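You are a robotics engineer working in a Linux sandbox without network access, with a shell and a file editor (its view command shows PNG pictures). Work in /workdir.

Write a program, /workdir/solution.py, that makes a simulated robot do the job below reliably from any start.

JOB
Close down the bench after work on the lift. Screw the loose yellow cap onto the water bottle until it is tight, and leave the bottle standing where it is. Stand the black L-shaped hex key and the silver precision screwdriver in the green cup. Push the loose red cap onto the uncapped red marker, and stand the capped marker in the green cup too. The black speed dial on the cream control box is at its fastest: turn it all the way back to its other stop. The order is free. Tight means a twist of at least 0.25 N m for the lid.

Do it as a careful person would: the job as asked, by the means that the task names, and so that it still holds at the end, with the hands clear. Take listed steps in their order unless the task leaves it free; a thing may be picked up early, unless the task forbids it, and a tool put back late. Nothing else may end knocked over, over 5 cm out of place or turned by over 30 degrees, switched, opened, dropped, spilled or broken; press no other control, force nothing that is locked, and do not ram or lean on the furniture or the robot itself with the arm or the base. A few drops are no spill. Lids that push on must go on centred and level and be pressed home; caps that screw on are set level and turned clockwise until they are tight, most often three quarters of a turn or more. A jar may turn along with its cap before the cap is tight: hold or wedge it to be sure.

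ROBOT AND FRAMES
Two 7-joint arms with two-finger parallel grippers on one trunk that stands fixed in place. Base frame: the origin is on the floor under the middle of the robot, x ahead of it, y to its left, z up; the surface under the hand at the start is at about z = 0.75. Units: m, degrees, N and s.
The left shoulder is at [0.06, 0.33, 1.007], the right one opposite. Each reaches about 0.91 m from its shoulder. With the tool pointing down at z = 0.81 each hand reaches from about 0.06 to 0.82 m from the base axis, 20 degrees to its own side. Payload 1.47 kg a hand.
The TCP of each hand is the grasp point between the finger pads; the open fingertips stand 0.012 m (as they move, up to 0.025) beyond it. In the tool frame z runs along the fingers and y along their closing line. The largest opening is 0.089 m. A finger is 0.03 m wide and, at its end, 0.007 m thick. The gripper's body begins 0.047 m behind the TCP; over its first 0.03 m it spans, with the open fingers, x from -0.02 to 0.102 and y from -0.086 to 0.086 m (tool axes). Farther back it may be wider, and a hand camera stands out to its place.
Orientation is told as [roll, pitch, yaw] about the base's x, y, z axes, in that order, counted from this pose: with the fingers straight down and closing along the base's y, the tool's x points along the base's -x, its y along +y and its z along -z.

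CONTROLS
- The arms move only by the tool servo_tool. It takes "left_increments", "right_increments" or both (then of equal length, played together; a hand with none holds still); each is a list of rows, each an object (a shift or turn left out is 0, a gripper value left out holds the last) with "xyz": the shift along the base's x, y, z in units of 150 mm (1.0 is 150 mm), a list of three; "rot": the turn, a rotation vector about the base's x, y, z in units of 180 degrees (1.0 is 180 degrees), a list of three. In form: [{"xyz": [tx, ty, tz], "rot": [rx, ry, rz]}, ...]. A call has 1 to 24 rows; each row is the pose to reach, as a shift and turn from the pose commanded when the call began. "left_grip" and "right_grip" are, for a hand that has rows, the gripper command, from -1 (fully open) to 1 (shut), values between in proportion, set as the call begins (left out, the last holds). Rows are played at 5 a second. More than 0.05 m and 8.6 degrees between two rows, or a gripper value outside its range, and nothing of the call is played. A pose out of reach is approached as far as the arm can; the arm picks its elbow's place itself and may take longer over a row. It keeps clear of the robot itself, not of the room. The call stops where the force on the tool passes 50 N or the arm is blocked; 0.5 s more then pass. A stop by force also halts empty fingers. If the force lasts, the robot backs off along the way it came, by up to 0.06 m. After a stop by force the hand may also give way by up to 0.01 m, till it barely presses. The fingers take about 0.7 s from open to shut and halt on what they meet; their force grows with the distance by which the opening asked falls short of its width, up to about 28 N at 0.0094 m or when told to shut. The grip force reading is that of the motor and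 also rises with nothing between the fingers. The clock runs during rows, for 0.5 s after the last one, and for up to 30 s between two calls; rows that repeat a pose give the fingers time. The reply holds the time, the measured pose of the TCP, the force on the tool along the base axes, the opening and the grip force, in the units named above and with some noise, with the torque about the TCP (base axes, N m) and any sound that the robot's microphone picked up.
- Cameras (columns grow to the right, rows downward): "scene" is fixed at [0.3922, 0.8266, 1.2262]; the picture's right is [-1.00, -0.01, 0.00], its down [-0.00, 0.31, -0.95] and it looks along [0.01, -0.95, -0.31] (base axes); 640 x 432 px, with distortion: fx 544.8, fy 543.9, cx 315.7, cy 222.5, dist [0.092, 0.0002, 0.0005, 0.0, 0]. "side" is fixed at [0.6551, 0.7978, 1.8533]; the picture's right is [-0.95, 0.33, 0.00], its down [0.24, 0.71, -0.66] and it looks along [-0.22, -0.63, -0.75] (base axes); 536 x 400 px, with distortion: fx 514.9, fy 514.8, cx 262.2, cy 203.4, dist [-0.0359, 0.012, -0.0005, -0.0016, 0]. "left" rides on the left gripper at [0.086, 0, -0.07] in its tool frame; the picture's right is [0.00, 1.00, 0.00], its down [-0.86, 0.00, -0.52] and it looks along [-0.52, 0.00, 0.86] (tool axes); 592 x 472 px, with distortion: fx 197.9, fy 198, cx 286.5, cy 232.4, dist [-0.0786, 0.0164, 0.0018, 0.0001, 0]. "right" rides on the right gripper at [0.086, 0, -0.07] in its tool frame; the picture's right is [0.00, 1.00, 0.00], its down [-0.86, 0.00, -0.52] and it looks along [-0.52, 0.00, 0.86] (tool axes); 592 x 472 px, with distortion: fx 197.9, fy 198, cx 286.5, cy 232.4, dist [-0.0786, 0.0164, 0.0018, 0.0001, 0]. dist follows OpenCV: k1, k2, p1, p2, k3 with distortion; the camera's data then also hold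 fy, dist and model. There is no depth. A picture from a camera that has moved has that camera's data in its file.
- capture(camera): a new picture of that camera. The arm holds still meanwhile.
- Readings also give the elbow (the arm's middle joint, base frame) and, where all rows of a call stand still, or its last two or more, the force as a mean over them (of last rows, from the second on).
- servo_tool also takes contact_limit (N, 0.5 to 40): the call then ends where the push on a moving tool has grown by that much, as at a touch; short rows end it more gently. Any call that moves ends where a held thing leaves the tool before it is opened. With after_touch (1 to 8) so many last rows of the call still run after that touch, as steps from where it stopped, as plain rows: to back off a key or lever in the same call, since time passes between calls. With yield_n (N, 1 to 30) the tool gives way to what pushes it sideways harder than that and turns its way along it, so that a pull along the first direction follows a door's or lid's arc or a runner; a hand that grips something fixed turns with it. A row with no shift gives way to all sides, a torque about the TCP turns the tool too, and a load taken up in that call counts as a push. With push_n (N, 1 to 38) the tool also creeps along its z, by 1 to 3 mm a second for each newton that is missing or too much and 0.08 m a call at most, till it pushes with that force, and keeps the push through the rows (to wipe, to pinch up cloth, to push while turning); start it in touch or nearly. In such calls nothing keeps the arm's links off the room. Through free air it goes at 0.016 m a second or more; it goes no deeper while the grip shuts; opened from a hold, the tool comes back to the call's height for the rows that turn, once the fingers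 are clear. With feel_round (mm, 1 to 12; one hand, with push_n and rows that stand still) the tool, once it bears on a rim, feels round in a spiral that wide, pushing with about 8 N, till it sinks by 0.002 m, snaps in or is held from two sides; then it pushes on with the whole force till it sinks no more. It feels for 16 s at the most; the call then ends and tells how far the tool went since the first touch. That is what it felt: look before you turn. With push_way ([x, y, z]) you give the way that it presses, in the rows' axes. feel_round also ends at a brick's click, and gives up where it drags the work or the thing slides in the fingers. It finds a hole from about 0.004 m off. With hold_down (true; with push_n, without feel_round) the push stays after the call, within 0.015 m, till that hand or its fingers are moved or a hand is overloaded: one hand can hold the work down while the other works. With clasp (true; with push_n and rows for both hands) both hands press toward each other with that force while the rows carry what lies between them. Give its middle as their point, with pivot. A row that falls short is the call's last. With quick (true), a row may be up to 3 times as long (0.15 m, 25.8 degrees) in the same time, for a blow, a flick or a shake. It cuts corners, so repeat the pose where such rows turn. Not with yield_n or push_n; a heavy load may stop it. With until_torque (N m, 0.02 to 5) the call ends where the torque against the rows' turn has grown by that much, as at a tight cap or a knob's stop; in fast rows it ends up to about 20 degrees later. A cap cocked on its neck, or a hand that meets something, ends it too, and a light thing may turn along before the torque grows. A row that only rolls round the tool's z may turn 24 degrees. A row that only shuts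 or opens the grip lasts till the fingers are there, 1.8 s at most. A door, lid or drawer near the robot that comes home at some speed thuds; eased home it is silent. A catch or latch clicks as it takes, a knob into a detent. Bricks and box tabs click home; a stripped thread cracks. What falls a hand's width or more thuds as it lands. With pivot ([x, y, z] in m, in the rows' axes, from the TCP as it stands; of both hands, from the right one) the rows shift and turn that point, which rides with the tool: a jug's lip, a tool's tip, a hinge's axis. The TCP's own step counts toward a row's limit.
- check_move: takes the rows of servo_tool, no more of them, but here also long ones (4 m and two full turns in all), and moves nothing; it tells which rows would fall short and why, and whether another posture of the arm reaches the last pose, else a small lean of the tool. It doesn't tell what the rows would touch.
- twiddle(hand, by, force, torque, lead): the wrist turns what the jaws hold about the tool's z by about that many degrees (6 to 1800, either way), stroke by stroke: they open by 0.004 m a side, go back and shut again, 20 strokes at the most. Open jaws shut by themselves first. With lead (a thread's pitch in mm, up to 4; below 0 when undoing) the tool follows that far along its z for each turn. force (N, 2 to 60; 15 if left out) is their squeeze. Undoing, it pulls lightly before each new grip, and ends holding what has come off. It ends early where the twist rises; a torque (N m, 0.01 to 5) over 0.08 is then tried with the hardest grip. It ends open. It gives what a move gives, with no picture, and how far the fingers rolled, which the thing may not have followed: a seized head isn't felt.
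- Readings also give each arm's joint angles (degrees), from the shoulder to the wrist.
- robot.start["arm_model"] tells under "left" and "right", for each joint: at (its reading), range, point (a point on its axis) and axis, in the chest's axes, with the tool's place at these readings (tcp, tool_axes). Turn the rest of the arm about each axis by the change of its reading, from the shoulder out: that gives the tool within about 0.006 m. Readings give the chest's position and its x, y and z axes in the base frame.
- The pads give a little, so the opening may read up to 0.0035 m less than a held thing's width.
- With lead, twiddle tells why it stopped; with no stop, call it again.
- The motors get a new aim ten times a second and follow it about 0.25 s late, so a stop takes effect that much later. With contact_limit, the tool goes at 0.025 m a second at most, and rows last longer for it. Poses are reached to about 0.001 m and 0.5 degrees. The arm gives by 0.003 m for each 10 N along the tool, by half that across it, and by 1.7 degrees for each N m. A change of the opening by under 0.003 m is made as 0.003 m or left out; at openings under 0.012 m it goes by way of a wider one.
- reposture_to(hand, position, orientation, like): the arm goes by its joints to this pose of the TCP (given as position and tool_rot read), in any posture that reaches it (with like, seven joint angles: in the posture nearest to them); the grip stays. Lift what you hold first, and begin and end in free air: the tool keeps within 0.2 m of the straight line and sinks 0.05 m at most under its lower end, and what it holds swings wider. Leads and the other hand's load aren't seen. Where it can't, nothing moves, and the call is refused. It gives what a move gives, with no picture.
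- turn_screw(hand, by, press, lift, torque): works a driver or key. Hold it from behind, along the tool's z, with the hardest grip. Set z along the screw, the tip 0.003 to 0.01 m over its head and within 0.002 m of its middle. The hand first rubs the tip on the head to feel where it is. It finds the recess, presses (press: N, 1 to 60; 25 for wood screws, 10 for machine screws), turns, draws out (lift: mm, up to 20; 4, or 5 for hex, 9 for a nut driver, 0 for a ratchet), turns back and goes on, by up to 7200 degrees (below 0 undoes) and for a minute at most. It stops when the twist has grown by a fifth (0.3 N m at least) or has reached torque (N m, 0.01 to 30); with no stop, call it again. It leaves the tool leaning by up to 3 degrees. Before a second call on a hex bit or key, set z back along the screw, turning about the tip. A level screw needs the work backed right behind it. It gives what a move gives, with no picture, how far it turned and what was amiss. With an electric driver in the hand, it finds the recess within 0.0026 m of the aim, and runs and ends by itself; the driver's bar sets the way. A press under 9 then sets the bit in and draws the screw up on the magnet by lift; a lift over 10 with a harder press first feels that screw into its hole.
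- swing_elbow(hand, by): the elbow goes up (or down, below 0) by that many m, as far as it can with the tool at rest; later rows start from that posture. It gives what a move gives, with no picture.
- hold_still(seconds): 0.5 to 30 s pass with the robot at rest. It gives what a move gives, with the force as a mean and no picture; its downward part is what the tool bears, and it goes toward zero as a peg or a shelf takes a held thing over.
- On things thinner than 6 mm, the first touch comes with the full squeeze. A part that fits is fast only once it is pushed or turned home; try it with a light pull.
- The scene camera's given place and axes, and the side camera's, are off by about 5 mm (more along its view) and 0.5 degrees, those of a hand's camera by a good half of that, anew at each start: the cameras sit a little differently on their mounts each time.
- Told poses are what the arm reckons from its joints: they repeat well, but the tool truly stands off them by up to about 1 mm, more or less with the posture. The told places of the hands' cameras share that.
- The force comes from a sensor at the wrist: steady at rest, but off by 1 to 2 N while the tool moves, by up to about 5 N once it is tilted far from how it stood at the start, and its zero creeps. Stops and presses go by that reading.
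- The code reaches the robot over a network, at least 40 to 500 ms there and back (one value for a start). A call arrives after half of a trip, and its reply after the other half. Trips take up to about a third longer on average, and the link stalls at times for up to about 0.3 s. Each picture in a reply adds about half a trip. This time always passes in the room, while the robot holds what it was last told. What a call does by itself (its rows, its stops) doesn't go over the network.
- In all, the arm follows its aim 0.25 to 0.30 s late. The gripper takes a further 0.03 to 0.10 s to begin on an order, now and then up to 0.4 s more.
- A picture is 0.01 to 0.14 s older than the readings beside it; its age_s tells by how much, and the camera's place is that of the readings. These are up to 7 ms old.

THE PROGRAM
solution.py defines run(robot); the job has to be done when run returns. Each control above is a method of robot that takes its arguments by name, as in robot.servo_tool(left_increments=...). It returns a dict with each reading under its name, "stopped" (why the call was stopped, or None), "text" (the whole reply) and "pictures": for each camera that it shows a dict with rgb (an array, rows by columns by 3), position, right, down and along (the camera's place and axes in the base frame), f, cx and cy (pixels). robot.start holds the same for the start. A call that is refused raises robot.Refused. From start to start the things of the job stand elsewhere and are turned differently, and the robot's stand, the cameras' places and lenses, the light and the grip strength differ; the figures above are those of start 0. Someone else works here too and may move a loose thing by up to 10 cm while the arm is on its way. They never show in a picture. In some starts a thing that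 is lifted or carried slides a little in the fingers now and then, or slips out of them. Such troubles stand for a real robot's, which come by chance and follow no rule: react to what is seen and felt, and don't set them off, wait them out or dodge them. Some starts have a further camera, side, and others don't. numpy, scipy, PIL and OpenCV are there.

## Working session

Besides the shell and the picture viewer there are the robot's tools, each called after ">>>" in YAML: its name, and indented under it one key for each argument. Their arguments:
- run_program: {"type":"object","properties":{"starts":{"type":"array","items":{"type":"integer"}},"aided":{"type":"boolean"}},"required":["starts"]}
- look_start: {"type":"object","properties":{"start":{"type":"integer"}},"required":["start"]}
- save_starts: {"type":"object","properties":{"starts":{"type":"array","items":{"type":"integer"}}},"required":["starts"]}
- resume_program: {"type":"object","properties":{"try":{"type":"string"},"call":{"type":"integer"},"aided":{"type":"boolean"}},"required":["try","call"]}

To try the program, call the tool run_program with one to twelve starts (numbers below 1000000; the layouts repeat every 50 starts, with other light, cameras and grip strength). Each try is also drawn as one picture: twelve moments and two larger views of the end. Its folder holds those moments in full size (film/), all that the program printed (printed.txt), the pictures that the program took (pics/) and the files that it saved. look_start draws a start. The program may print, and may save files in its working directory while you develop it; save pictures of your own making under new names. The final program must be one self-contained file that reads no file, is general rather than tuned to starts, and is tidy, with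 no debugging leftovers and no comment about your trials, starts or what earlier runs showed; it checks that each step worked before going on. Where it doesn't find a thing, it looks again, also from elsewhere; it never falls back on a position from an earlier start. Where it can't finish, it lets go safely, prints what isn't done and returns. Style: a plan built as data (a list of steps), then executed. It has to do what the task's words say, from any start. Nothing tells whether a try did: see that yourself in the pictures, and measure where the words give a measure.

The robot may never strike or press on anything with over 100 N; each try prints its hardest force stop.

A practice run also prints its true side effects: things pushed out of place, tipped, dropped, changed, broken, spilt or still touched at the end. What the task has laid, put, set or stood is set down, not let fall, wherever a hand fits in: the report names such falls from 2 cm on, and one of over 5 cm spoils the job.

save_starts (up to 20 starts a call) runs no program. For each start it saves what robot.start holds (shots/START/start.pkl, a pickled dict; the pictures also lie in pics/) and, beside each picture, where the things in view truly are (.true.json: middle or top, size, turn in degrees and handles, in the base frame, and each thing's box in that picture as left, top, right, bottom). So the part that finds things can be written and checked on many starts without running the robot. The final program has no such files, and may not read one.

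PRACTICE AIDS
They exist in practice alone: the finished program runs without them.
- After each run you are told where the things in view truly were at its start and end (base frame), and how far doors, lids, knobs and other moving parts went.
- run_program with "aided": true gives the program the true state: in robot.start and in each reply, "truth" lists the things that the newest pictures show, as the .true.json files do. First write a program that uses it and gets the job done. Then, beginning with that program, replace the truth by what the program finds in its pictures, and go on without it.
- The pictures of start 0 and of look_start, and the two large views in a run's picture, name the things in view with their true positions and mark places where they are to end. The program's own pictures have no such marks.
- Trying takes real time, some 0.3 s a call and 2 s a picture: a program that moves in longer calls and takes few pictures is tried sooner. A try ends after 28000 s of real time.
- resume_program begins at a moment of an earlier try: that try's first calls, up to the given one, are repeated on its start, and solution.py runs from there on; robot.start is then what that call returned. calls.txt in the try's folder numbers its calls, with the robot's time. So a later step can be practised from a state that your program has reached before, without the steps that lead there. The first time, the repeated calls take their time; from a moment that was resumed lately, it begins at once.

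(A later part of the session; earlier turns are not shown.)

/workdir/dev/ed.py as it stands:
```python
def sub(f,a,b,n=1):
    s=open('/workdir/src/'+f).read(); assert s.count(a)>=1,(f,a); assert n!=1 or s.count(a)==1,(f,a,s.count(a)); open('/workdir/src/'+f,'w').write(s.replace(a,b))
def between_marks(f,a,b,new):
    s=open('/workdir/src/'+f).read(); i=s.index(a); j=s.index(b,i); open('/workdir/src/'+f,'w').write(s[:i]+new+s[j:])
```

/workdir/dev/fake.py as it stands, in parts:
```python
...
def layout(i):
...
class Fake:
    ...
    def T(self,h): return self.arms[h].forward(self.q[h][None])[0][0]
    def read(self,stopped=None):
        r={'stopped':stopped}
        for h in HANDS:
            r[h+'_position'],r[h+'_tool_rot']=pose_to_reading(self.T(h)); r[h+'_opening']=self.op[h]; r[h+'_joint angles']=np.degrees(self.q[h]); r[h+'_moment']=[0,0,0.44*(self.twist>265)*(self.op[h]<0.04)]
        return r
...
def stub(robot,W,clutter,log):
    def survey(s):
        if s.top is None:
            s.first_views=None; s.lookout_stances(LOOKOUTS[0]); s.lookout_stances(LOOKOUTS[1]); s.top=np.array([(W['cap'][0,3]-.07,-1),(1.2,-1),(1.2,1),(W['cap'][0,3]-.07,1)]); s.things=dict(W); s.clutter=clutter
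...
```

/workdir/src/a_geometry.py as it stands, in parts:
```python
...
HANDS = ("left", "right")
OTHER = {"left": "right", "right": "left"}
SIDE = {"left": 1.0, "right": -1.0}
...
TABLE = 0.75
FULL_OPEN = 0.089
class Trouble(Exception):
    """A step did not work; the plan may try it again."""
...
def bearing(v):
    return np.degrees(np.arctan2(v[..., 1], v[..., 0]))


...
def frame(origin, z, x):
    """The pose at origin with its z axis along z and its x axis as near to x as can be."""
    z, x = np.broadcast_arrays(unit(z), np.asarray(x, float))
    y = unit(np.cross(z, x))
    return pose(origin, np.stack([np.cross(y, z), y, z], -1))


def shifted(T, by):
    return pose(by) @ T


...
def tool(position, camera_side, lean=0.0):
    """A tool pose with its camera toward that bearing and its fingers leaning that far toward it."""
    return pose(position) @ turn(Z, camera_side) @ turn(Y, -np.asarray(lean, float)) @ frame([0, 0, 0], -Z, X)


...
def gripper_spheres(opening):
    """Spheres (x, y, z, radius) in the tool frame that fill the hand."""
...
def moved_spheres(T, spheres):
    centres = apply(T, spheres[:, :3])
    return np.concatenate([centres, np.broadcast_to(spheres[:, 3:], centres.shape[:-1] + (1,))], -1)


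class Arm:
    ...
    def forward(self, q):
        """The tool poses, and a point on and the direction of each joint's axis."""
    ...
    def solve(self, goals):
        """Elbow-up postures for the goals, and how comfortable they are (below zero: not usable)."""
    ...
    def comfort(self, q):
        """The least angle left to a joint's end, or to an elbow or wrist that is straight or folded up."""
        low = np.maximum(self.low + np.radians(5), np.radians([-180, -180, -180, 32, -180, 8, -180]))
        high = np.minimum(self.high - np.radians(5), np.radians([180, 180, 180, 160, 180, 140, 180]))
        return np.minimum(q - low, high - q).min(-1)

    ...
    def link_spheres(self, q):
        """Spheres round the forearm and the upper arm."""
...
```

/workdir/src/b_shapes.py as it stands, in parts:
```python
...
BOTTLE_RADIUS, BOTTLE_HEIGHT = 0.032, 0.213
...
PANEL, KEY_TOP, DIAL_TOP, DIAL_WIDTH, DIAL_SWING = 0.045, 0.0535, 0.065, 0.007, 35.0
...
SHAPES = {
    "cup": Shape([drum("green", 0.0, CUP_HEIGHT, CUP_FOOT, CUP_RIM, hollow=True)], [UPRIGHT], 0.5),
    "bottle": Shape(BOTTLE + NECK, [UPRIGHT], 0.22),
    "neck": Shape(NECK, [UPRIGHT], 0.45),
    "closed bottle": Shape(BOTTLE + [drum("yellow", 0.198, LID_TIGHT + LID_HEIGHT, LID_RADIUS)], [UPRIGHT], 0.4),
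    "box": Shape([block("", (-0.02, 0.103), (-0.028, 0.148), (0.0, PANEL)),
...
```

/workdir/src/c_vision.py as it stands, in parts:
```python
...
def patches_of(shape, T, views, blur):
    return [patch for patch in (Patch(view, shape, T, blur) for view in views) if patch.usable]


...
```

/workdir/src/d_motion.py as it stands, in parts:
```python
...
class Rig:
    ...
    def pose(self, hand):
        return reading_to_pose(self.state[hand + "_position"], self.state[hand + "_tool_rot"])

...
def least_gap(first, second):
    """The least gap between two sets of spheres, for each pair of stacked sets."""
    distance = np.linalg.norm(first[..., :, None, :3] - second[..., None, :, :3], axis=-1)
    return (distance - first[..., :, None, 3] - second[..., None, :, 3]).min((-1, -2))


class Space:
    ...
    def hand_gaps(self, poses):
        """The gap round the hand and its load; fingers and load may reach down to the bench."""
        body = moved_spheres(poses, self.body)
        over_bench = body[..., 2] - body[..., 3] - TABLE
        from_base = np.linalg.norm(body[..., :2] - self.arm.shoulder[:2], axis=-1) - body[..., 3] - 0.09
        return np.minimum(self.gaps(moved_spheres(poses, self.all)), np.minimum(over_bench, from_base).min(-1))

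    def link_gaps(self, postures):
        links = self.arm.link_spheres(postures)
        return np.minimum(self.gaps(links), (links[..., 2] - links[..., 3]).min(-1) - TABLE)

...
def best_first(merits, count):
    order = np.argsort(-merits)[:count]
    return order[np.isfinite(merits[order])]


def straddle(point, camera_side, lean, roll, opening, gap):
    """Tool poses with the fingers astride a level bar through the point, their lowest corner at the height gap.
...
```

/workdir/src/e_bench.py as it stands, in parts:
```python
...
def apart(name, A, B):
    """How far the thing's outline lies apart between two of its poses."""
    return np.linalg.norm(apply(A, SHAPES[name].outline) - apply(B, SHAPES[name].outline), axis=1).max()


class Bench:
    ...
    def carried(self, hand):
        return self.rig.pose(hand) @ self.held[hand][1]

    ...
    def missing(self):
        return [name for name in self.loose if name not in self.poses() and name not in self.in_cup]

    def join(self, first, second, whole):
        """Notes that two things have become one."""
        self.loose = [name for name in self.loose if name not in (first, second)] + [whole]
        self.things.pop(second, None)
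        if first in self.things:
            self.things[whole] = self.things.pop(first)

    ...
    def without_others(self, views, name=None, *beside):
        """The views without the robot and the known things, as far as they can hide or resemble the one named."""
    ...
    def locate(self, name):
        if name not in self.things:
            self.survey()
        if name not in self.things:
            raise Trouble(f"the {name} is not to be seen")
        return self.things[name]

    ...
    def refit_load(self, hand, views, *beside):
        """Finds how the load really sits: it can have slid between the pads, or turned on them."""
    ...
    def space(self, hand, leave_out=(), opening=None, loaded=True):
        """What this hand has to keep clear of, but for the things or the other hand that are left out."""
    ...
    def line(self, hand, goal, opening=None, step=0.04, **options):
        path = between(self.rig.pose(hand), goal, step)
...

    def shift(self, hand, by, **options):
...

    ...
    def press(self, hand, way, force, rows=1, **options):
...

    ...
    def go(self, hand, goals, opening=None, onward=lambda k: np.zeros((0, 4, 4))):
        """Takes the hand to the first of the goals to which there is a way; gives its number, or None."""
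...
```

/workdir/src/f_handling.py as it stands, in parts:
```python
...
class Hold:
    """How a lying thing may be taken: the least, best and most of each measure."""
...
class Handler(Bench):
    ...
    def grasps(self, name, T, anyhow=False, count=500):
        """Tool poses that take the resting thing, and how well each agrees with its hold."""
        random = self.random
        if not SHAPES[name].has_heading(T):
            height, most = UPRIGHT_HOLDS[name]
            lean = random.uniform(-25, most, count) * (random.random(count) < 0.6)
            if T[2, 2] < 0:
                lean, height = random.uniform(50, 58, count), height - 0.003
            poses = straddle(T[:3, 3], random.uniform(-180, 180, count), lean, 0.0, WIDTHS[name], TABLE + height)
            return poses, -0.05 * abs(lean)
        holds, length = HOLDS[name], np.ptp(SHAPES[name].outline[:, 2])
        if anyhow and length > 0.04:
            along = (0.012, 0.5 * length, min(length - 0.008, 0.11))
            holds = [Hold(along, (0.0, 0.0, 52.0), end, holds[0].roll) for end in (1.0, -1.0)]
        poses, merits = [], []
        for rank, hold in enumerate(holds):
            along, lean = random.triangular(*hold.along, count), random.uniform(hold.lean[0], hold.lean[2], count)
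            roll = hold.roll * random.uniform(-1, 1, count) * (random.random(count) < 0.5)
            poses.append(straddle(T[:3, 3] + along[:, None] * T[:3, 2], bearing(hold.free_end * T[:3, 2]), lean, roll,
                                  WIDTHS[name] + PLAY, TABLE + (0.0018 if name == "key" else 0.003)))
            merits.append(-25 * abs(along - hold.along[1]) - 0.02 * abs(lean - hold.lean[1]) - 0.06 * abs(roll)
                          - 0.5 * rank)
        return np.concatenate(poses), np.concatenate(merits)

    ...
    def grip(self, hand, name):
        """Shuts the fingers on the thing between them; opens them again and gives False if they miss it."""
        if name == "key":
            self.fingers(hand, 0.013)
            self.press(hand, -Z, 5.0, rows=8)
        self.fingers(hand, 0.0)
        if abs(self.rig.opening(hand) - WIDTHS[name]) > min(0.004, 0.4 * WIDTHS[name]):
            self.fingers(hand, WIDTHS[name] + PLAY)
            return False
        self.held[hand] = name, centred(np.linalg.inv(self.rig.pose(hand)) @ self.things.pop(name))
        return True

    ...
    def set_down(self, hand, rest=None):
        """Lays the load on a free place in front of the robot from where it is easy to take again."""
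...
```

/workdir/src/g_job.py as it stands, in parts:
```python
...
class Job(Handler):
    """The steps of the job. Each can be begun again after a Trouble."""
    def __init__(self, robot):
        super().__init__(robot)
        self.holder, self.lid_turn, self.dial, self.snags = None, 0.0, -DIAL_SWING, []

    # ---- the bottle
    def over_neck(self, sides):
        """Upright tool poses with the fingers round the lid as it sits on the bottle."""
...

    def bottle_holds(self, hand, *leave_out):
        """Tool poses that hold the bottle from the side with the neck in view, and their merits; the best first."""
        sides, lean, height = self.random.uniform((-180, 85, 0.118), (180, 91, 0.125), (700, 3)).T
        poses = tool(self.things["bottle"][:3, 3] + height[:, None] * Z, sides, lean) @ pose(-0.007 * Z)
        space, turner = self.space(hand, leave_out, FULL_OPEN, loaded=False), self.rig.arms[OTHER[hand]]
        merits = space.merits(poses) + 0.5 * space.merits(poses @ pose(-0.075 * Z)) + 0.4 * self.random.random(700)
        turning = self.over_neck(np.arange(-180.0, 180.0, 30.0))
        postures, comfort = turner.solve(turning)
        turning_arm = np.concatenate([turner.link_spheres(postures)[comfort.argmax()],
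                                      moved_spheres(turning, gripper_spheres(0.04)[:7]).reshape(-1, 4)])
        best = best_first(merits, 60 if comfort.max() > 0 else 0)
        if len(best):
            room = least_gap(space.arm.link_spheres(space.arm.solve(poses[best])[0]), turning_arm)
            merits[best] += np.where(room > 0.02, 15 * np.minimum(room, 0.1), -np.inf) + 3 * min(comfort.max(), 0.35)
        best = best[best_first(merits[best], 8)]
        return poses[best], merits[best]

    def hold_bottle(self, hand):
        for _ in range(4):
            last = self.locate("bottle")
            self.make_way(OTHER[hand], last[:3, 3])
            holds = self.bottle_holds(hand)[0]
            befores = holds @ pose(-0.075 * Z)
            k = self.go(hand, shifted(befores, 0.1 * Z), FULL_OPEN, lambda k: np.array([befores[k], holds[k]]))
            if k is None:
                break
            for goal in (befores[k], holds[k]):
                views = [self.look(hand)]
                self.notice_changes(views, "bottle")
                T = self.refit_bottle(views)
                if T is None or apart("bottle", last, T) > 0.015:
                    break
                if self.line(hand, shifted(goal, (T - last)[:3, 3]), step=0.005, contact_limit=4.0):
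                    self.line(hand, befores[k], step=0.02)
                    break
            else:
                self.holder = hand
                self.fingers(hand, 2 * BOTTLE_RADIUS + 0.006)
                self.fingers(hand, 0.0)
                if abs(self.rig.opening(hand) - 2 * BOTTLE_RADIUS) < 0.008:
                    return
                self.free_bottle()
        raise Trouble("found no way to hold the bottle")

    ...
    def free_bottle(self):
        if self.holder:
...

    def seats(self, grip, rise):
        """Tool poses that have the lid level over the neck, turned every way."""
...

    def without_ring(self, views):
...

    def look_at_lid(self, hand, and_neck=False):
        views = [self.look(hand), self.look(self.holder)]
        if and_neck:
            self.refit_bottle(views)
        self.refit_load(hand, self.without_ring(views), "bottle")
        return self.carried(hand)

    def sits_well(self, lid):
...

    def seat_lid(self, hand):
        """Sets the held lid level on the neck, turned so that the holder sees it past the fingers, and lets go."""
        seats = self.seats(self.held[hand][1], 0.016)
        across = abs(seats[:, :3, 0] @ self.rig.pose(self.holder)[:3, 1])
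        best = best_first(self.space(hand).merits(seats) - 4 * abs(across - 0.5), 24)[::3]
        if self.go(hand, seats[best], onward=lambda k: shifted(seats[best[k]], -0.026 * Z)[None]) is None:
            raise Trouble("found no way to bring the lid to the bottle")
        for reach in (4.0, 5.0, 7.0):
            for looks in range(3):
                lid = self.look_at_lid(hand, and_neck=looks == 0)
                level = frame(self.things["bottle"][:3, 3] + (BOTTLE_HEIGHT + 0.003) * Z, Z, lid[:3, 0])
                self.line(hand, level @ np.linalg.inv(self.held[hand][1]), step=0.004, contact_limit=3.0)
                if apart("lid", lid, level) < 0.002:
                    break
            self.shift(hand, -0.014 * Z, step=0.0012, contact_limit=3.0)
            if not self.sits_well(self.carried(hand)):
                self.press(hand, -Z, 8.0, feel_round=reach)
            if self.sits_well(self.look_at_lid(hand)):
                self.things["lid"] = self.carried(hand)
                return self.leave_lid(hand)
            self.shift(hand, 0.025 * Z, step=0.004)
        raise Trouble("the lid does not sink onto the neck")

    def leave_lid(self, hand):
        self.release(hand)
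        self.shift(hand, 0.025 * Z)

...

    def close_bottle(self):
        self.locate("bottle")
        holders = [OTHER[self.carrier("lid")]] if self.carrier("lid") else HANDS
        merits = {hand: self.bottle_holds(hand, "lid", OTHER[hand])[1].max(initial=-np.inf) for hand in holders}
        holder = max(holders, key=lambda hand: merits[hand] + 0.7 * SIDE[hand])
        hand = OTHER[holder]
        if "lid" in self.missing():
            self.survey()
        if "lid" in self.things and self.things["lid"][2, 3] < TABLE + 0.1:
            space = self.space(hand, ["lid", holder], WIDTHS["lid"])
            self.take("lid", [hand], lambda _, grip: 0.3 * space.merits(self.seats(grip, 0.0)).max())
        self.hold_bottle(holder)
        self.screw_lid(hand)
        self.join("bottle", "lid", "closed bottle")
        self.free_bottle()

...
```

```bash
cd /workdir; awk '$1>=26 && $1<=49 || $1>=121 && $1<=131' runs/022_start8/log.txt | cut -c1-175 | sed 's/  */ /g' | head -40; cat dev/t3.py; cat dev/fake.py | head -120
```

```text
 26 60 hold_bottle left
 31 71 . repost l None [-10.0, -0.0, 10.0, 0.0, -0.0, -0.0, 0.0]
 32 71 . check left hand would fall short: row 4, 5, 6, 7, 8, 9, 10 (row 4: the arm would meet the other arm; short by 0.008 m and 0.0 degrees; a
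 33 71 . check left hand would fall short: row 11, 12, 13, 14 (row 11: the arm would meet the other arm; short by 0.032 m and 0.0 degrees; anothe
 36 76 . repost l None [-12.0, 0.0, 12.0, -0.0, -1.0, 1.0, 0.0]
 37 76 . check left hand would fall short: row 5, 6, 7, 8, 9, 10, 11, 12 (row 5: the arm would meet the other arm; short by 0.01 m and 5.0 degree
 38 76 . check left hand would fall short: row 13 (row 13: the arm would meet the other arm; short by 0.004 m and 0.0 degrees; another posture of
 41 78 . REFUSED reposture_to was refused: it found no way there; nothing moved ([82.0, 5.0, 7.0, 82.0, -45.0, 84.0, 79.0], [103.0, -25.0, 5.0, 143.0, -84.0, 89.0, 118.
 42 78 . check left hand would fall short: row 13, 14 (row 13: the arm would meet the other arm; short by 0.016 m and 0.0 degrees; another postur
 45 82 . repost l None [-5.0, -0.0, 5.0, 0.0, 0.0, -1.0, 0.0]
 46 82 . check left hand would fall short: row 6, 7, 8, 9 (row 6: the arm would meet the other arm; short by 0.034 m and 0.0 degrees; another pos
 49 85 neck at [320.0, -207.0, 856.0] err [-0.2, 2.0, 0.5] tilt 0/0
121 168 close_bottle
121 168 hold_bottle left
124 174 . check left hand would fall short: row 12, 13, 14, 15 (row 12: the arm would meet the other arm; short by 0.018 m and 0.0 degrees; anothe
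125 174 . check left hand would fall short: row 12, 13, 14, 15, 16 (row 12: the arm would meet the other arm; short by 0.034 m and 0.0 degrees; an
126 174 . check left hand would fall short: row 12, 13, 14, 15, 16 (row 12: the arm would meet the other arm; short by 0.027 m and 0.0 degrees; an
127 174 . check left hand would fall short: row 12, 13, 14, 15 (row 12: the arm would meet the other arm; short by 0.023 m and 0.0 degrees; anothe
128 174 . check left hand would fall short: row 12, 13, 14, 15 (row 12: the arm would meet the other arm; short by 0.018 m and 0.0 degrees; anothe
129 174 . check left hand would fall short: row 12, 13, 14, 15, 16 (row 12: the arm would meet the other arm; short by 0.034 m and 0.0 degrees; an
130 174 . check left hand would fall short: row 12, 13, 14, 15, 16 (row 12: the arm would meet the other arm; short by 0.027 m and 0.0 degrees; an
131 174 . check left hand would fall short: row 12, 13, 14, 15 (row 12: the arm would meet the other arm; short by 0.023 m and 0.0 degrees; anothe
131 174 NO ROUTE left 8
131 174 TROUBLE found no way to hold the bottle
131 174 recover
131 174 close_bottle
131 174 hold_bottle left
exec(open('dev/fake.py').read().split("if __name__")[0])
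np.set_printoptions(precision=3,suppress=True,linewidth=160)
i=int(sys.argv[1]); W,clutter=layout(i); robot=Fake(); log=[]; stub(robot,W,clutter,log)
job=Job(robot); job.survey()
job.take('lid',['right']); b=W['bottle'][:3,3]
holds,m=job.bottle_holds('left'); job.make_way('right',b)
print('right at',job.rig.pose('right')[:3,3])
sp=job.space('left',opening=FULL_OPEN)
for H,mm in zip(holds,m):
    bef=H@pose(-0.075*Z); hov=shifted(bef,0.1*Z)
    q,c=sp.arm.solve(np.array([hov,bef,H]))
    print('dir %4.0f merit %.2f'%(bearing(H[:3,2]),mm),'hand',sp.hand_gaps(np.array([hov,bef,H])),'links',sp.link_gaps(q),'comf',c)
print(job.bottle_holds('right')[1])
"""Kinematic stand-in for the robot, with true poses in place of pictures: tests the planning only."""
import sys,pickle,json,glob,time,traceback
exec(''.join(open(f).read() for f in sorted(glob.glob('src/[a-z]_*.py'))))
S0=pickle.load(open('shots/0/start.pkl','rb'))
def truth_of(i):
    th={}
    for f in glob.glob(f'shots/{i}/pics/*.true.json'):
        for t in json.load(open(f))['things']: th[t['name']]=t
    return th
def lay(n,c,y,rest=0):
    c=np.array([c[0],c[1],0.]); R=SHAPES[n].rests[rest]
    if n=='key':
        T=shifted(turn(Z,y+180)@R,c+0.045*heading(y)-0.0155*heading(y+90))
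        return T if rest or T[:3,0]@heading(y+90)>0 else lay(n,c,y,1)
    if n=='marker': return shifted(turn(Z,y+90)@R,c-0.059*heading(y+90))
    if n=='screwdriver': return shifted(turn(Z,y)@R,c-0.0865*heading(y))
    if n=='box': return shifted(turn(Z,6.)@R,c+(0,0.0027,0))
    return shifted(R,c)
def layout(i):
    rng=np.random.default_rng(i)
    if i<30:
        th=truth_of(i); off=np.array(th['marker cap']['centre'][:2])-(0.37,0.261)
    else: off=np.array([rng.choice([-.05,0,.05]),rng.choice([0,-.05,-.1])])
    W={n:lay(n,np.array(p)+off,-90) for n,p in dict(marker=(.449,.1),cap=(.37,.261),lid=(.65,-.1),box=(.742,.097)).items()}
    clutter=np.concatenate([block('',(x+off[0]-.024,x+off[0]+.024),(y+off[1]-.024,y+off[1]+.024),(TABLE+.015,TABLE+h)).spheres[:,:3] for x,y,h in((.65,.3,.075),(.73,.315,.09),(.81,.3,.11))])
    if i<30:
        for n,t in dict(cup='plastic cup',bottle='water bottle',key='hex key',screwdriver='precision screwdriver').items(): W[n]=lay(n,th[t]['centre'],th[t]['yaw'])
    else:
        for n,(x0,x1,y0,y1),g in(('bottle',(.36,.58,-.22,.24),.03),('cup',(.4,.6,-.1,.35),.026),('key',(.34,.58,.02,.52),.025),('screwdriver',(.35,.6,-.38,-.08),.025)):
            while True:
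                T=lay(n,rng.uniform((x0,y0),(x1,y1))+off,rng.uniform(-180,180))
                pts=np.concatenate([apply(V,SHAPES[m].spheres[:,:3]) for m,V in W.items()]+[clutter])[:,:2]
                if cKDTree(pts).query(apply(T,SHAPES[n].spheres[:,:3])[:,:2])[0].min()>g+0.008: break
            W[n]=T
    return W,clutter
class Fake:
    class Refused(Exception): pass
    def __init__(self):
        self.start=dict(S0); self.arms={h:Arm(S0,h) for h in HANDS}; self.q={h:np.radians(S0[h+'_joint angles']) for h in HANDS}
        self.op={h:FULL_OPEN for h in HANDS}; self.n=self.rows=0; self.width=0; self.twist=0; self.start.update(self.read()); self.worst=0
    def T(self,h): return self.arms[h].forward(self.q[h][None])[0][0]
    def read(self,stopped=None):
        r={'stopped':stopped}
        for h in HANDS:
            r[h+'_position'],r[h+'_tool_rot']=pose_to_reading(self.T(h)); r[h+'_opening']=self.op[h]; r[h+'_joint angles']=np.degrees(self.q[h]); r[h+'_moment']=[0,0,0.44*(self.twist>265)*(self.op[h]<0.04)]
        return r
    def capture(self,camera): return {'pictures':S0['pictures']}
    def check_move(self,**k): return {}
    def hold_still(self,seconds): return self.read()
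    def reposture_to(self,hand,position,orientation,like): self.q[hand]=np.radians(like); self.jumps=getattr(self,'jumps',0)+1; return self.read()
    def servo_tool(self,**k):
        self.n+=1; h='left' if 'left_increments' in k else 'right'; T0=last=self.T(h); arm=self.arms[h]
        if h+'_grip' in k: self.op[h]=(1-k[h+'_grip'])/2*FULL_OPEN or self.width
        for row in k[h+'_increments']:
            T=pose(T0[:3,3]+0.15*np.array(row['xyz']),Rotation.from_rotvec(np.pi*np.array(row['rot'])).as_matrix()@T0[:3,:3]); self.rows+=1
            a,b=difference(last,T); assert np.linalg.norm(a)<0.05 and np.degrees(np.linalg.norm(b))<8.6,('row too long',a,b); last=T
            q,e=arm.approach(self.q[h][None],T[None],4); self.q[h]=np.clip(q[0],arm.low,arm.high)
            err=np.linalg.norm(difference(self.T(h),T)[0])+.3*np.linalg.norm(difference(self.T(h),T)[1])
            if err>0.003 and not self.worst: self.worst=1; print('   SHORT',h,np.degrees(q[0]).round(),[f.name for f in traceback.extract_stack()[3:-2]])
            if 'push_n' in k and 'until_torque' in k:
                self.twist+=8
                if self.twist>265: return self.read('torque')
        return self.read()
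def stub(robot,W,clutter,log):
    def survey(s):
        if s.top is None:
            s.first_views=None; s.lookout_stances(LOOKOUTS[0]); s.lookout_stances(LOOKOUTS[1]); s.top=np.array([(W['cap'][0,3]-.07,-1),(1.2,-1),(1.2,1),(W['cap'][0,3]-.07,1)]); s.things=dict(W); s.clutter=clutter
    Bench.survey=survey; Bench.stance=lambda s,h,p:None; Bench.look=lambda s,h:1; Bench.refit=lambda s,n,v,*a:s.things[n]; Bench.notice_changes=lambda *a:0
    Bench.refit_load=lambda *a:1.0; Job.refit_bottle=lambda s,v:s.things['bottle']; Bench.without_others=lambda s,v,*a:v
    Job.lid_on_neck=lambda s:s.things.get('lid'); Job.sits_well=lambda s,T:True
    def rd(s,h): s.nd=getattr(s,'nd',0)+1; s.dial=s.dial if s.nd<2 else 35; return True
    Job.read_dial=rd; robot.start['heard']='snap'; Job.push_cap=lambda s,m,c,feel:s.shift(c,-0.036*s.carried(m)[:3,2]) or True
    Job.look_at_cap=lambda s,m,c,afresh:(s.carried(m),s.carried(c)); Job.find_in_cup=lambda s,n,*a:(1.0,s.in_cup[n])
    class V:
        def cover(s,*a): return np.zeros((9,9),np.uint8)
    Bench.look=lambda s,h:V(); globals()['cup_evidence']=lambda *a:np.zeros((2,9,9))
    g=globals(); g['match_of']=lambda *a:1.0; g['refine']=lambda sh,T,*a,**k:T
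    def wrap(cls,name,before=None,after=None):
        f=ORIG.setdefault(name,getattr(cls,name))
        def w(s,*a,**k):
            if before: before(s,*a)
            r=f(s,*a,**k)
            if after: after(s,r,*a)
            return r
        setattr(cls,name,w)
    def setw(w): robot.width=w
    wrap(Handler,'close_in',lambda s,h,n,g:setw(WIDTHS[n]),lambda s,r,h,n,g:log.append('%s:%s%d/%.0f'%(n[:4],h[0],np.degrees(np.arccos(min(1,-s.rig.pose(h)[2,2]))),1e3*s.space(h,[n]).hand_gaps(s.rig.pose(h)))))
    wrap(Job,'hold_bottle',lambda *a:setw(0.062),lambda s,r,h:log.append('hold:%s%d'%(h[0],bearing(s.rig.pose(h)[:3,2]))))
    wrap(Job,'grip_lid',lambda *a:setw(0.032),lambda *a:log.append('+')); wrap(Handler,'set_down',lambda s,h,*a:log.append('RELAY'))
    wrap(Job,'dial_strokes',None,lambda s,r,h:len(r[0]) and log.append('dial:%s%d,%d'%(h[0],np.degrees(np.arccos(-r[0][0,0,2,2])),r[2][0])))
    wrap(Job,'aim_over_cup',None,lambda s,r,h,*a:r is not None and log.append('cup:%s%d/%.0f'%(h[0],np.degrees(np.arccos(-r[2,2])),1e3*s.space(h,loaded=False,opening=s.rig.opening(h)+.01).hand_gaps(r))))
    wrap(Bench,'watch',None,lambda s,r,*a:r is None and log.append('NOWATCH'))
ORIG={}
if __name__=='__main__':
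    import io,contextlib
    for i in eval(sys.argv[1]):
        W,clutter=layout(i); robot=Fake(); log=[]; stub(robot,W,clutter,log); t0=time.time(); out=io.StringIO()
        with contextlib.redirect_stdout(out): run(robot)
        print(i,'%.0fs %dc %dr %dj'%(time.time()-t0,robot.n,robot.rows,getattr(robot,'jumps',0)),' '.join(log))
        for l in dict.fromkeys(out.getvalue().splitlines()):
            if not l.startswith('done'): print('    ',l)
        sys.stdout.flush()
```

```bash
cd /workdir; cat > dev/t3.py <<'E'
exec(open('dev/fake.py').read().split("if __name__")[0])
np.set_printoptions(precision=3,suppress=True,linewidth=160)
i=int(sys.argv[1]); W,clutter=layout(i); robot=Fake(); log=[]; stub(robot,W,clutter,log)
job=Job(robot); job.survey(); b=W['bottle'][:3,3]
print({k:T[:2,3].round(2).tolist() for k,T in W.items()})
for hand in HANDS:
    sp=job.space(hand,['lid',OTHER[hand]],FULL_OPEN); turner=job.rig.arms[OTHER[hand]]
    turning = job.over_neck(np.arange(-180.0, 180.0, 30.0)); postures, comfort = turner.solve(turning)
    ta = np.concatenate([turner.link_spheres(postures)[comfort.argmax()], moved_spheres(turning, gripper_spheres(0.04)[:7]).reshape(-1, 4)])
    for side in range(-180,180,15):
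        H=tool(b+0.121*Z,side,88.)@pose(-0.007*Z); bef=H@pose(-0.075*Z); P=np.array([shifted(bef,0.1*Z),bef,H]); q,c=sp.arm.solve(P)
        if c.max()>0: print(hand,'dir %4.0f'%bearing(H[:3,2]),'hand',sp.hand_gaps(P),'links',sp.link_gaps(q),'comf',c,'room %.3f'%least_gap(sp.arm.link_spheres(q)[2],ta), 'wrist-base %.3f'%np.linalg.norm((sp.arm.forward(q)[1][1,5]-turner.shoulder)))
E
python dev/t3.py 8
```

```text
{'marker': [0.34, 0.0], 'cap': [0.32, 0.16], 'lid': [0.6, -0.2], 'box': [0.69, -0.0], 'cup': [0.45, -0.09], 'bottle': [0.32, -0.21], 'key': [0.33, 0.22], 'screwdriver': [0.35, -0.38]}
left dir -165 hand [0.04  0.004 0.006] links [0.04 0.04 0.03] comf [-1.    -1.     0.108] room 0.109 wrist-base 0.618
left dir -150 hand [ 0.04  -0.019 -0.02 ] links [0.04  0.04  0.038] comf [0.551 0.517 0.632] room 0.109 wrist-base 0.618
left dir -135 hand [ 0.04  -0.012 -0.017] links [0.04 0.04 0.04] comf [0.651 0.514 0.488] room 0.118 wrist-base 0.602
left dir -120 hand [ 0.04  -0.007 -0.014] links [0.04 0.04 0.04] comf [0.524 0.346 0.343] room 0.121 wrist-base 0.578
left dir -105 hand [0.04  0.015 0.012] links [0.04 0.04 0.04] comf [0.411 0.195 0.208] room 0.118 wrist-base 0.548
left dir  -90 hand [0.04  0.024 0.012] links [0.04 0.04 0.04] comf [0.25  0.084 0.105] room 0.119 wrist-base 0.510
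left dir  -75 hand [0.04  0.04  0.012] links [0.04 0.04 0.04] comf [-1.257 -1.323  0.043] room 0.122 wrist-base 0.463
left dir  -45 hand [0.04  0.04  0.012] links [0.04 0.04 0.04] comf [0.177 0.052 0.074] room 0.119 wrist-base 0.369
left dir  -30 hand [0.022 0.04  0.012] links [0.04 0.04 0.04] comf [0.36  0.141 0.159] room 0.120 wrist-base 0.309
left dir  -15 hand [-0.013  0.025  0.012] links [0.04  0.04  0.025] comf [0.474 0.277 0.281] room 0.118 wrist-base 0.248
left dir    0 hand [-0.036 -0.017 -0.024] links [-0.013 -0.008 -0.022] comf [0.593 0.44  0.425] room 0.100 wrist-base 0.188
left dir   15 hand [-0.011 -0.03  -0.032] links [-0.037 -0.044 -0.038] comf [0.658 0.617 0.569] room 0.061 wrist-base 0.133
left dir   30 hand [-0.004 -0.034 -0.032] links [-0.047 -0.047 -0.048] comf [ 0.076 -1.     0.457] room 0.039 wrist-base 0.112
right dir -180 hand [0.04  0.015 0.012] links [0.04 0.04 0.04] comf [-0.128  0.032 -0.004] room -0.054 wrist-base 0.809
right dir -135 hand [ 0.04  -0.012 -0.017] links [0.04 0.04 0.04] comf [-0.16   0.001 -0.034] room -0.061 wrist-base 0.568
right dir -120 hand [ 0.04  -0.007 -0.014] links [0.04 0.04 0.04] comf [-0.051  0.106  0.045] room -0.048 wrist-base 0.476
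right dir -105 hand [0.04  0.015 0.012] links [0.04 0.04 0.04] comf [0.075 0.153 0.095] room -0.040 wrist-base 0.391
right dir  -90 hand [0.04  0.024 0.012] links [0.04 0.04 0.04] comf [0.199 0.165 0.113] room -0.032 wrist-base 0.321
right dir  -75 hand [0.04  0.04  0.012] links [0.04 0.04 0.04] comf [0.276 0.15  0.105] room -0.010 wrist-base 0.281
right dir  -60 hand [0.04  0.04  0.012] links [0.04 0.04 0.04] comf [0.27  0.113 0.073] room 0.018 wrist-base 0.283
right dir  -45 hand [0.04  0.04  0.012] links [0.04 0.04 0.04] comf [0.261 0.058 0.022] room 0.047 wrist-base 0.325
right dir  -30 hand [0.04  0.04  0.012] links [0.04 0.04 0.04] comf [ 0.069 -0.011 -0.043] room 0.066 wrist-base 0.391
right dir   90 hand [0.04  0.04  0.012] links [0.04 0.04 0.04] comf [0.235 0.036 0.002] room 0.059 wrist-base 0.900
right dir  105 hand [0.04  0.04  0.012] links [0.04 0.04 0.04] comf [0.267 0.097 0.058] room 0.044 wrist-base 0.920
right dir  120 hand [0.04  0.04  0.012] links [0.04 0.04 0.04] comf [0.275 0.139 0.097] room 0.026 wrist-base 0.927
right dir  135 hand [0.04  0.04  0.012] links [0.04 0.04 0.04] comf [0.239 0.163 0.113] room 0.010 wrist-base 0.920
right dir  150 hand [0.04  0.04  0.012] links [0.04 0.04 0.04] comf [0.116 0.16  0.105] room -0.015 wrist-base 0.898
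right dir  165 hand [0.04  0.04  0.012] links [0.04 0.04 0.04] comf [-0.01   0.127  0.065] room -0.038 wrist-base 0.862
```

```bash
cd /workdir; python - <<'E'
exec(open('dev/ed.py').read())
f='g_job.py'
between_marks(f,'    def bottle_holds(','    def hold_bottle(','''    def bottle_holds(self, hand, *leave_out):
        """Tool poses that hold the bottle from various sides with the neck in view, and their merits, best first."""
        sides, lean, height = self.random.uniform((0, 85, 0.118), (10, 91, 0.125), (36 * 12, 3)).T
        sides = sides + np.repeat(np.arange(0.0, 360.0, 10.0), 12)
        poses = tool(self.things["bottle"][:3, 3] + height[:, None] * Z, sides, lean) @ pose(-0.007 * Z)
        space, turner = self.space(hand, leave_out, FULL_OPEN, loaded=False), self.rig.arms[OTHER[hand]]
        befores = poses @ pose(-0.075 * Z)
        merits = space.merits(poses) + 0.5 * space.merits(befores) + 0.2 * space.merits(shifted(befores, 0.1 * Z))
        best = 12 * np.arange(36) + merits.reshape(36, 12).argmax(1)
        poses, merits = poses[best], merits[best]
        turning = self.over_neck(np.arange(-180.0, 180.0, 30.0))
        postures, comfort = turner.solve(turning)
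        turning_arm = np.concatenate([turner.link_spheres(postures)[comfort.argmax()],
                                      moved_spheres(turning, gripper_spheres(0.04)[:7]).reshape(-1, 4)])
        links = space.arm.link_spheres(space.arm.solve(poses)[0])
        room, from_base = least_gap(links, turning_arm), least_gap(links, np.r_[turner.shoulder, 0.0][None])
        merits += 15 * np.minimum(room, 0.1) + 10 * np.minimum(from_base, 0.3) + 3 * min(comfort.max(), 0.35)
        best = best_first(np.where((room > 0.02) & (comfort.max() > 0), merits, -np.inf), 8)
        return poses[best], merits[best]

''')
between_marks(f,'    def close_bottle(','        if "lid" in self.missing():','''    def close_bottle(self):
        self.locate("bottle")
        merits = {hand: self.bottle_holds(hand, "lid", OTHER[hand])[1].max(initial=-np.inf) + 0.7 * SIDE[hand]
                  - 2.0 * (hand in self.held) - 1.5 * self.tried_holders.count(hand) for hand in HANDS}
        holder = max(HANDS, key=merits.get)
        hand = OTHER[holder]
        self.tried_holders.append(holder)
        if holder in self.held:
            self.set_down(holder)
''')
sub(f,'''        self.holder, self.lid_turn, self.dial, self.snags = None, 0.0, -DIAL_SWING, []
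''','''        self.holder, self.tried_holders, self.lid_turn, self.dial, self.snags = None, [], 0.0, -DIAL_SWING, []
''')
sub(f,'''        self.refit_load(hand, self.without_ring(views), "bottle")
''','''        if patches_of(SHAPES["lid"], self.carried(hand), self.without_others(views[1:], "lid", "bottle"), 0.9):
            self.refit_load(hand, self.without_ring(views), "bottle")
''')
between_marks(f,'''        if self.go(hand, seats[best], onward''','''    def leave_lid(''','''        there = self.go(hand, seats[best], onward=lambda k: shifted(seats[best[k]], -0.026 * Z)[None]) is not None
        for reach in (4.0, 5.0, 7.0) if there else ():
            if self.sink_lid(hand, reach):
                self.things["lid"] = self.carried(hand)
                return self.leave_lid(hand)
            self.shift(hand, 0.02 * Z, step=0.004)
        self.free_bottle()
        self.set_down(hand)
        raise Trouble("could not set the lid on the neck")

''')
sub(f,'''    def seat_lid(self, hand):''','''    def sink_lid(self, hand, reach):
        """Aims the lid at the neck and lowers it, feeling round so many mm if it stands up; True if it sits well."""
        for looks in range(3):
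            lid = self.look_at_lid(hand, and_neck=looks == 0)
            if self.held[hand][1][2, 2] > -0.6 * MOST_SWIVEL:
                return False
            level = frame(self.things["bottle"][:3, 3] + (BOTTLE_HEIGHT + 0.003) * Z, Z, lid[:3, 0])
            self.line(hand, level @ np.linalg.inv(self.held[hand][1]), step=0.004, contact_limit=3.0)
            if apart("lid", lid, level) < 0.002:
                break
        self.shift(hand, -0.014 * Z, step=0.0012, contact_limit=3.0)
        if not self.sits_well(self.carried(hand)):
            self.press(hand, -Z, 8.0, feel_round=reach)
        return self.sits_well(self.look_at_lid(hand))

    def seat_lid(self, hand):''')
sub(f,'''            if self.held[hand][1][2, 2] > -0.6 * MOST_SWIVEL:
                return False
''','')
f='f_handling.py'
sub(f,'''            along = (0.012, 0.5 * length, min(length - 0.008, 0.11))
            holds = [Hold(along, (0.0, 0.0, 52.0), end, holds[0].roll) for end in (1.0, -1.0)]''','''            along = (0.012, 0.5 * length, min(length - 0.008, 0.11))
            lean = (22.0, 38.0, 52.0) if name == "key" else (0.0, 0.0, 52.0)
            holds = [Hold(along, lean, end, holds[0].roll) for end in (1.0, -1.0)]''')
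sub(f,'''            self.press(hand, -Z, 5.0, rows=8)''','''            self.press(hand, -Z, 3.0, rows=8)''')
E
sed -n '/def turn_dial/,/def aim_cap/p' src/g_job.py | tail -n +16; sed -i 's/^    Job.lid_on_neck=lambda/    Job.without_ring=lambda s,v:v; globals()["patches_of"]=lambda *a:[1]; Job.lid_on_neck=lambda/' dev/fake.py; (python dev/fake.py "range(0,15)" > dev/f1.txt &  python dev/fake.py "range(15,30)" > dev/f2.txt; wait); cat dev/f1.txt dev/f2.txt | cut -c1-200
```

```text
            if not self.line(hand, path[0], step=0.003, contact_limit=3.0):
                self.fingers(hand, DIAL_WIDTH * np.cos(roll) + 0.011 * np.sin(roll) + 0.0015)
                self.play(hand, path[1:], until_torque=0.3)
                self.release(hand, 0.011)
            self.shift(hand, 0.04 * Z)
            self.fingers(hand, 0.04)
            if self.read_dial(hand) and self.dial > DIAL_SWING - 7:
                return
        raise Trouble("the dial did not get to its slow stop")

    # ---- the marker

    def meetings(self, marker_hand, cap_hand, count=2500):
        """Poses of the two hands, low over bare bench, with the cap home on the marker; the best first."""
        grips = [np.linalg.inv(self.held[hand][1]) for hand in (marker_hand, cap_hand)]
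        side, rise, spin, askew = self.random.uniform((15, 5, -180, -25), (165, 70, 180, 25), (count, 4)).T
        axes = heading(side * SIDE[cap_hand]) * np.cos(np.radians(rise))[:, None] + np.sin(np.radians(rise))[:, None] * Z
        points = self.random.uniform((0.42, -0.28, 0.86), (0.62, 0.28, 1.1), (count, 3))
        joint = frame(points, axes, X)
        cameras = [bearing(at(grip, self.mounts[marker_hand][:3, 3])) for grip in grips]
        quarter = cameras[0] - cameras[1] + self.random.choice((-90.0, 90.0), count) + askew
        markers = joint @ turn(Z, spin) @ pose(-BARREL_END * Z) @ grips[0]
        caps = joint @ turn(Z, spin + quarter) @ grips[1]
        merits = -0.02 * abs(askew) - 8 * points[:, 2] - 1.5 * markers[:, 2, 2] - 2 * ~lies_within(self.top, points, 0.14)
        for name in set(TALL) & set(self.things):
            merits += 15 * np.minimum(np.linalg.norm((points - self.things[name][:3, 3])[:, :2], axis=1), 0.13)
        for hand, poses in ((marker_hand, markers), (cap_hand, caps), (cap_hand, shifted(caps, 0.05 * axes)),
                            (marker_hand, markers @ pose(-0.06 * Z)), (cap_hand, caps @ pose(-0.06 * Z))):
            usable = np.isfinite(merits)
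            merits[usable] += self.space(hand, [OTHER[hand], "marker", "cap"]).merits(poses[usable], 0.035) * 0.6
        best = best_first(merits, 60)
        if len(best):
            arms = [np.concatenate([moved_spheres(poses[best], gripper_spheres(WIDTHS["cap"])),
                                    self.rig.arms[hand].link_spheres(self.rig.arms[hand].solve(poses[best])[0])], 1)
                    for hand, poses in ((marker_hand, markers), (cap_hand, caps))]
            room = least_gap(*arms)
            merits[best] += np.where(room > 0.008, 100 * np.minimum(room, 0.025), -np.inf)
        best = best[best_first(merits[best], 5)]
        return markers[best], caps[best], axes[best]

    def look_at_cap(self, marker_hand, cap_hand, afresh):
        """The poses of marker and cap. Each hand's view tells how far the cap's mouth is beside the marker's neck."""
        views = [self.look(marker_hand), self.look(cap_hand)]
        for hand, name in ((marker_hand, "marker"), (cap_hand, "cap")):
            clear = self.without_others(views, name)
            if afresh or match_of(SHAPES[name], self.carried(hand), clear) < 0.6:
                if self.refit_load(hand, views) < 0.7 * SHAPES[name].least_match:
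                    raise Trouble(f"the {name} is not to be seen in the hand")
        marker, cap = self.carried(marker_hand), self.carried(cap_hand)
        asides = np.array([unit(np.cross(marker[:3, 2], cap[:3, 3] - view.camera[:3, 3])) for view in views])
        offsets = [(seen_aside(view, cap, (0.002, 0.008), PEN_RADIUS, aside),
                    seen_aside(view, marker, (0.096, 0.106), NECK_RADIUS, aside)) for view, aside in zip(views, asides)]
        offsets = [0.0 if None in pair else pair[0] - pair[1] for pair in offsets]
        return marker, shifted(cap, np.linalg.pinv(asides, 0.2) @ offsets)

    def aim_cap(self, marker_hand, cap_hand):
0 34s 122c 1232r 1j lid:r0/40 hold:l-112 + dial:l20,0 key:r40/14 cup:r41/8 scre:l36/16 cup:l48/7 mark:r9/28 cap:l0/40 cup:l7/14
1 29s 108c 1059r 1j lid:r0/40 hold:l-127 + dial:l31,21 dial:r35,4 scre:l26/38 cup:l55/8 mark:r8/38 cap:l0/40 cup:l7/15
     stand the hex key in the cup: found no way to pick up the key
     NOT done: stand the hex key in the cup
2 47s 123c 1161r 2j lid:r0/40 hold:l-142 + dial:l20,0 dial:r34,12 key:l47/31 cup:l30/8 scre:l38/35 cup:l45/14 mark:r12/38 cap:l0/40 cup:l5/13
3 42s 122c 1169r 3j lid:r0/40 hold:l50 + dial:l21,6 dial:r34,0 key:l44/32 cup:l41/8 scre:l39/35 cup:l43/12 mark:r10/28 cap:l0/15 cup:l7/10
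4 40s 118c 1123r 1j lid:r0/40 hold:l-101 + dial:l25,16 key:l44/24 cup:l30/10 scre:r40/35 cup:r44/12 mark:r10/16 cap:l0/40 cup:l6/11
5 40s 118c 1097r 2j lid:r0/40 hold:l8 + dial:l21,6 dial:r29,5 key:r44/14 cup:r31/10 scre:r36/36 cup:r48/10 mark:r10/23 cap:l0/40 cup:l6/12
6 32s 104c 998r 1j lid:r0/37 hold:l-97 + dial:l23,8 dial:r27,0 scre:r33/37 cup:r52/11 mark:r5/32 cap:l0/40 cup:l4/14
     stand the hex key in the cup: found no way to pick up the key
     NOT done: stand the hex key in the cup
7 31s 119c 1167r 1j lid:r0/40 hold:l-112 + dial:l17,0 dial:r30,0 key:l39/15 cup:l36/8 scre:l23/20 cup:l61/8 mark:r10/38 cap:l11/34 cup:l6/17
8 36s 122c 1190r 3j lid:r0/40 hold:l-108 + dial:l17,0 dial:r17,0 key:l48/31 cup:l25/10 scre:r38/35 cup:r44/11 mark:r3/33 cap:l1/40 cup:l5/12
9 40s 133c 1283r 1j lid:r0/40 hold:l-97 + dial:l17,0 dial:r17,0 key:r22/14 RELAY key:r47/31 cup:r31/8 scre:r45/18 cup:r39/12 mark:r2/37 cap:l1/19 cup:l4/15
10 33s 116c 1140r 1j lid:r0/40 hold:l-112 + dial:l20,0 key:l47/31 cup:l31/8 scre:l27/38 cup:l57/7 mark:r11/23 cap:l0/36 cup:l5/15
11 38s 127c 1176r 1j lid:r0/40 hold:l38 + dial:l23,8 dial:r27,0 key:r26/15 RELAY key:r44/32 cup:r26/10 scre:r44/33 cup:r40/10 mark:r5/14 cap:l6/6 cup:l1/15
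12 28s 116c 1148r 1j lid:r0/40 hold:l-127 + dial:l21,6 dial:r29,5 key:l47/31 cup:l36/9 scre:l27/14 cup:l53/6 mark:r10/27 cap:l0/22 cup:l5/14
13 33s 99c 954r 0j lid:r0/40 hold:l-142 + dial:l23,8 dial:r27,0 scre:r17/17 cup:r63/6 mark:r7/20 cap:l0/30 cup:l4/14
     stand the hex key in the cup: found no way to pick up the key
     NOT done: stand the hex key in the cup
14 31s 121c 1241r 0j lid:r0/40 hold:l-141 + dial:l17,0 dial:r30,0 key:r39/14 cup:r36/9 scre:l35/13 cup:l48/10 mark:r42/9 cap:l21/40 cup:l16/16
15 35s 121c 1182r 1j lid:r0/40 hold:l-127 + dial:l17,0 dial:r17,0 key:r45/32 cup:r29/8 scre:l19/33 cup:l57/5 mark:r4/27 cap:l1/40 cup:l8/14
16 31s 123c 1199r 0j lid:r0/40 hold:l-112 + dial:l25,16 key:r38/13 cup:r39/8 scre:l41/34 cup:l42/13 mark:r10/38 cap:l0/38 cup:l8/6
17 35s 119c 1127r 0j lid:r0/40 hold:l20 + dial:l25,16 key:r36/14 cup:r40/8 scre:r37/36 cup:r45/8 mark:r10/38 cap:l0/40 cup:l6/13
18 24s 121c 1268r 0j lid:r0/19 hold:l-97 + dial:l23,8 dial:r27,0 key:l43/33 cup:l42/8 scre:r28/37 cup:r46/7 mark:r8/38 cap:l0/16 cup:l7/14
19 45s 118c 1151r 0j lid:r0/40 hold:l-127 + dial:l25,16 key:l39/14 cup:l36/9 scre:r37/36 cup:r46/9 mark:r10/38 cap:l0/40 cup:l5/14
20 37s 117c 1130r 2j lid:r0/40 hold:l-146 + dial:l21,6 dial:r34,0 key:l47/31 cup:l36/9 scre:r40/34 cup:r40/11 mark:r9/38 cap:l0/40 cup:l4/14
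21 34s 116c 1119r 0j lid:r0/40 hold:l-117 + dial:l21,6 dial:r29,5 key:l45/32 cup:l40/8 scre:r37/26 cup:r44/7 mark:r45/6 cap:l0/40 cup:l4/13
22 35s 118c 1138r 2j lid:l16/40 hold:r112 + dial:l21,6 dial:r34,0 key:r44/29 cup:r33/8 scre:r44/33 cup:r39/10 mark:r8/23 cap:l0/40 cup:l7/13
23 33s 132c 1241r 1j lid:r0/40 hold:l-112 + dial:l25,16 key:r34/14 RELAY key:r47/31 cup:r31/9 scre:r27/38 cup:r56/4 mark:r10/38 cap:l0/16 cup:l5/13
24 25s 117c 1085r 1j lid:r0/40 hold:l-142 + dial:l21,6 dial:r34,0 key:r36/35 cup:r36/8 scre:r48/32 cup:r36/10 mark:r9/38 cap:l0/29 cup:l4/14
25 28s 120c 1151r 2j lid:r0/40 hold:l20 + dial:l24,8 key:l46/19 cup:l29/9 scre:l39/35 cup:l46/12 mark:r43/6 cap:l0/40 cup:l6/13
26 40s 122c 1201r 1j lid:r0/40 hold:l-129 + dial:l21,6 dial:r29,5 key:r37/24 cup:r40/8 scre:r36/36 cup:r46/10 mark:r43/14 cap:l0/28 cup:l5/11
27 34s 122c 1194r 1j lid:r0/40 hold:l-142 + dial:l17,0 dial:r22,0 key:r46/31 cup:r28/9 scre:r38/35 cup:r45/11 mark:r8/16 cap:l9/29 cup:l6/15
28 40s 136c 1331r 2j lid:r0/40 hold:l23 + dial:r31,6 key:l37/34 RELAY key:l48/31 cup:l28/10 scre:l38/35 cup:l46/11 mark:r9/18 cap:l0/40 cup:l6/11
29 30s 123c 1234r 1j lid:r0/40 hold:l-127 + dial:l21,6 dial:r36,0 key:l38/16 cup:l35/6 scre:l24/18 cup:l57/7 mark:r10/38 cap:l0/40 cup:l4/14
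```

```bash
cd /workdir; cat > dev/t4.py <<'E'
exec(open('dev/fake.py').read().split("if __name__")[0])
np.set_printoptions(precision=3,suppress=True,linewidth=160)
for i in eval(sys.argv[1]):
    W,clutter=layout(i); robot=Fake(); log=[]; stub(robot,W,clutter,log)
    job=Job(robot); job.survey(); T=W['key']
    print(i,{k:W[k][:2,3].round(2).tolist() for k in ('key','cup','bottle','cap')},'axis',round(bearing(T[:3,2])),'arm',round(bearing(T[:3,0])))
    for hand in HANDS:
      sp=job.space(hand,['key',OTHER[hand]],0.022)
      for end in (1,-1):
        for along in (0.02,0.05,0.08):
            lean=np.arange(0,56,5.)
            G=straddle(T[:3,3]+along*T[:3,2],bearing(end*T[:3,2]),lean,0.,0.022,TABLE+0.002)
            q,c=sp.arm.solve(G); c2=sp.arm.solve(shifted(G,0.07*Z))[1]; g=sp.hand_gaps(G); l=sp.link_gaps(q)
            s=''.join('c' if min(a,b)<=0 else 'g' if x<=0.004 else 'l' if y<=0.015 else '+' for a,b,x,y in zip(c,c2,g,l))
            if s!='c'*12: print('  ',hand,end,along,s)
E
python dev/t4.py "(1,6,13)"
```

```text
1 {'key': [0.49, 0.36], 'cup': [0.57, -0.15], 'bottle': [0.4, -0.15], 'cap': [0.42, 0.16]} axis 177 arm 87
   left -1 0.02 +++ccccccccc
   left -1 0.05 +++ccccccccc
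   left -1 0.08 +++ccccccccc
6 {'key': [0.42, 0.38], 'cup': [0.47, -0.11], 'bottle': [0.57, -0.3], 'cap': [0.37, 0.16]} axis 2 arm -88
   left 1 0.02 +++ccccccccc
   left 1 0.05 +++ccccccccc
   left 1 0.08 ++++cccccccc
13 {'key': [0.37, 0.37], 'cup': [0.54, 0.14], 'bottle': [0.42, -0.11], 'cap': [0.37, 0.16]} axis -17 arm -107
   left 1 0.02 +ccccccccccc
   left 1 0.05 +++ccccccccc
   left 1 0.08 ++++cccccccc
   left -1 0.02 ++++++++cccc
   left -1 0.05 ++++++++cccc
   left -1 0.08 +++++++ccccc
```

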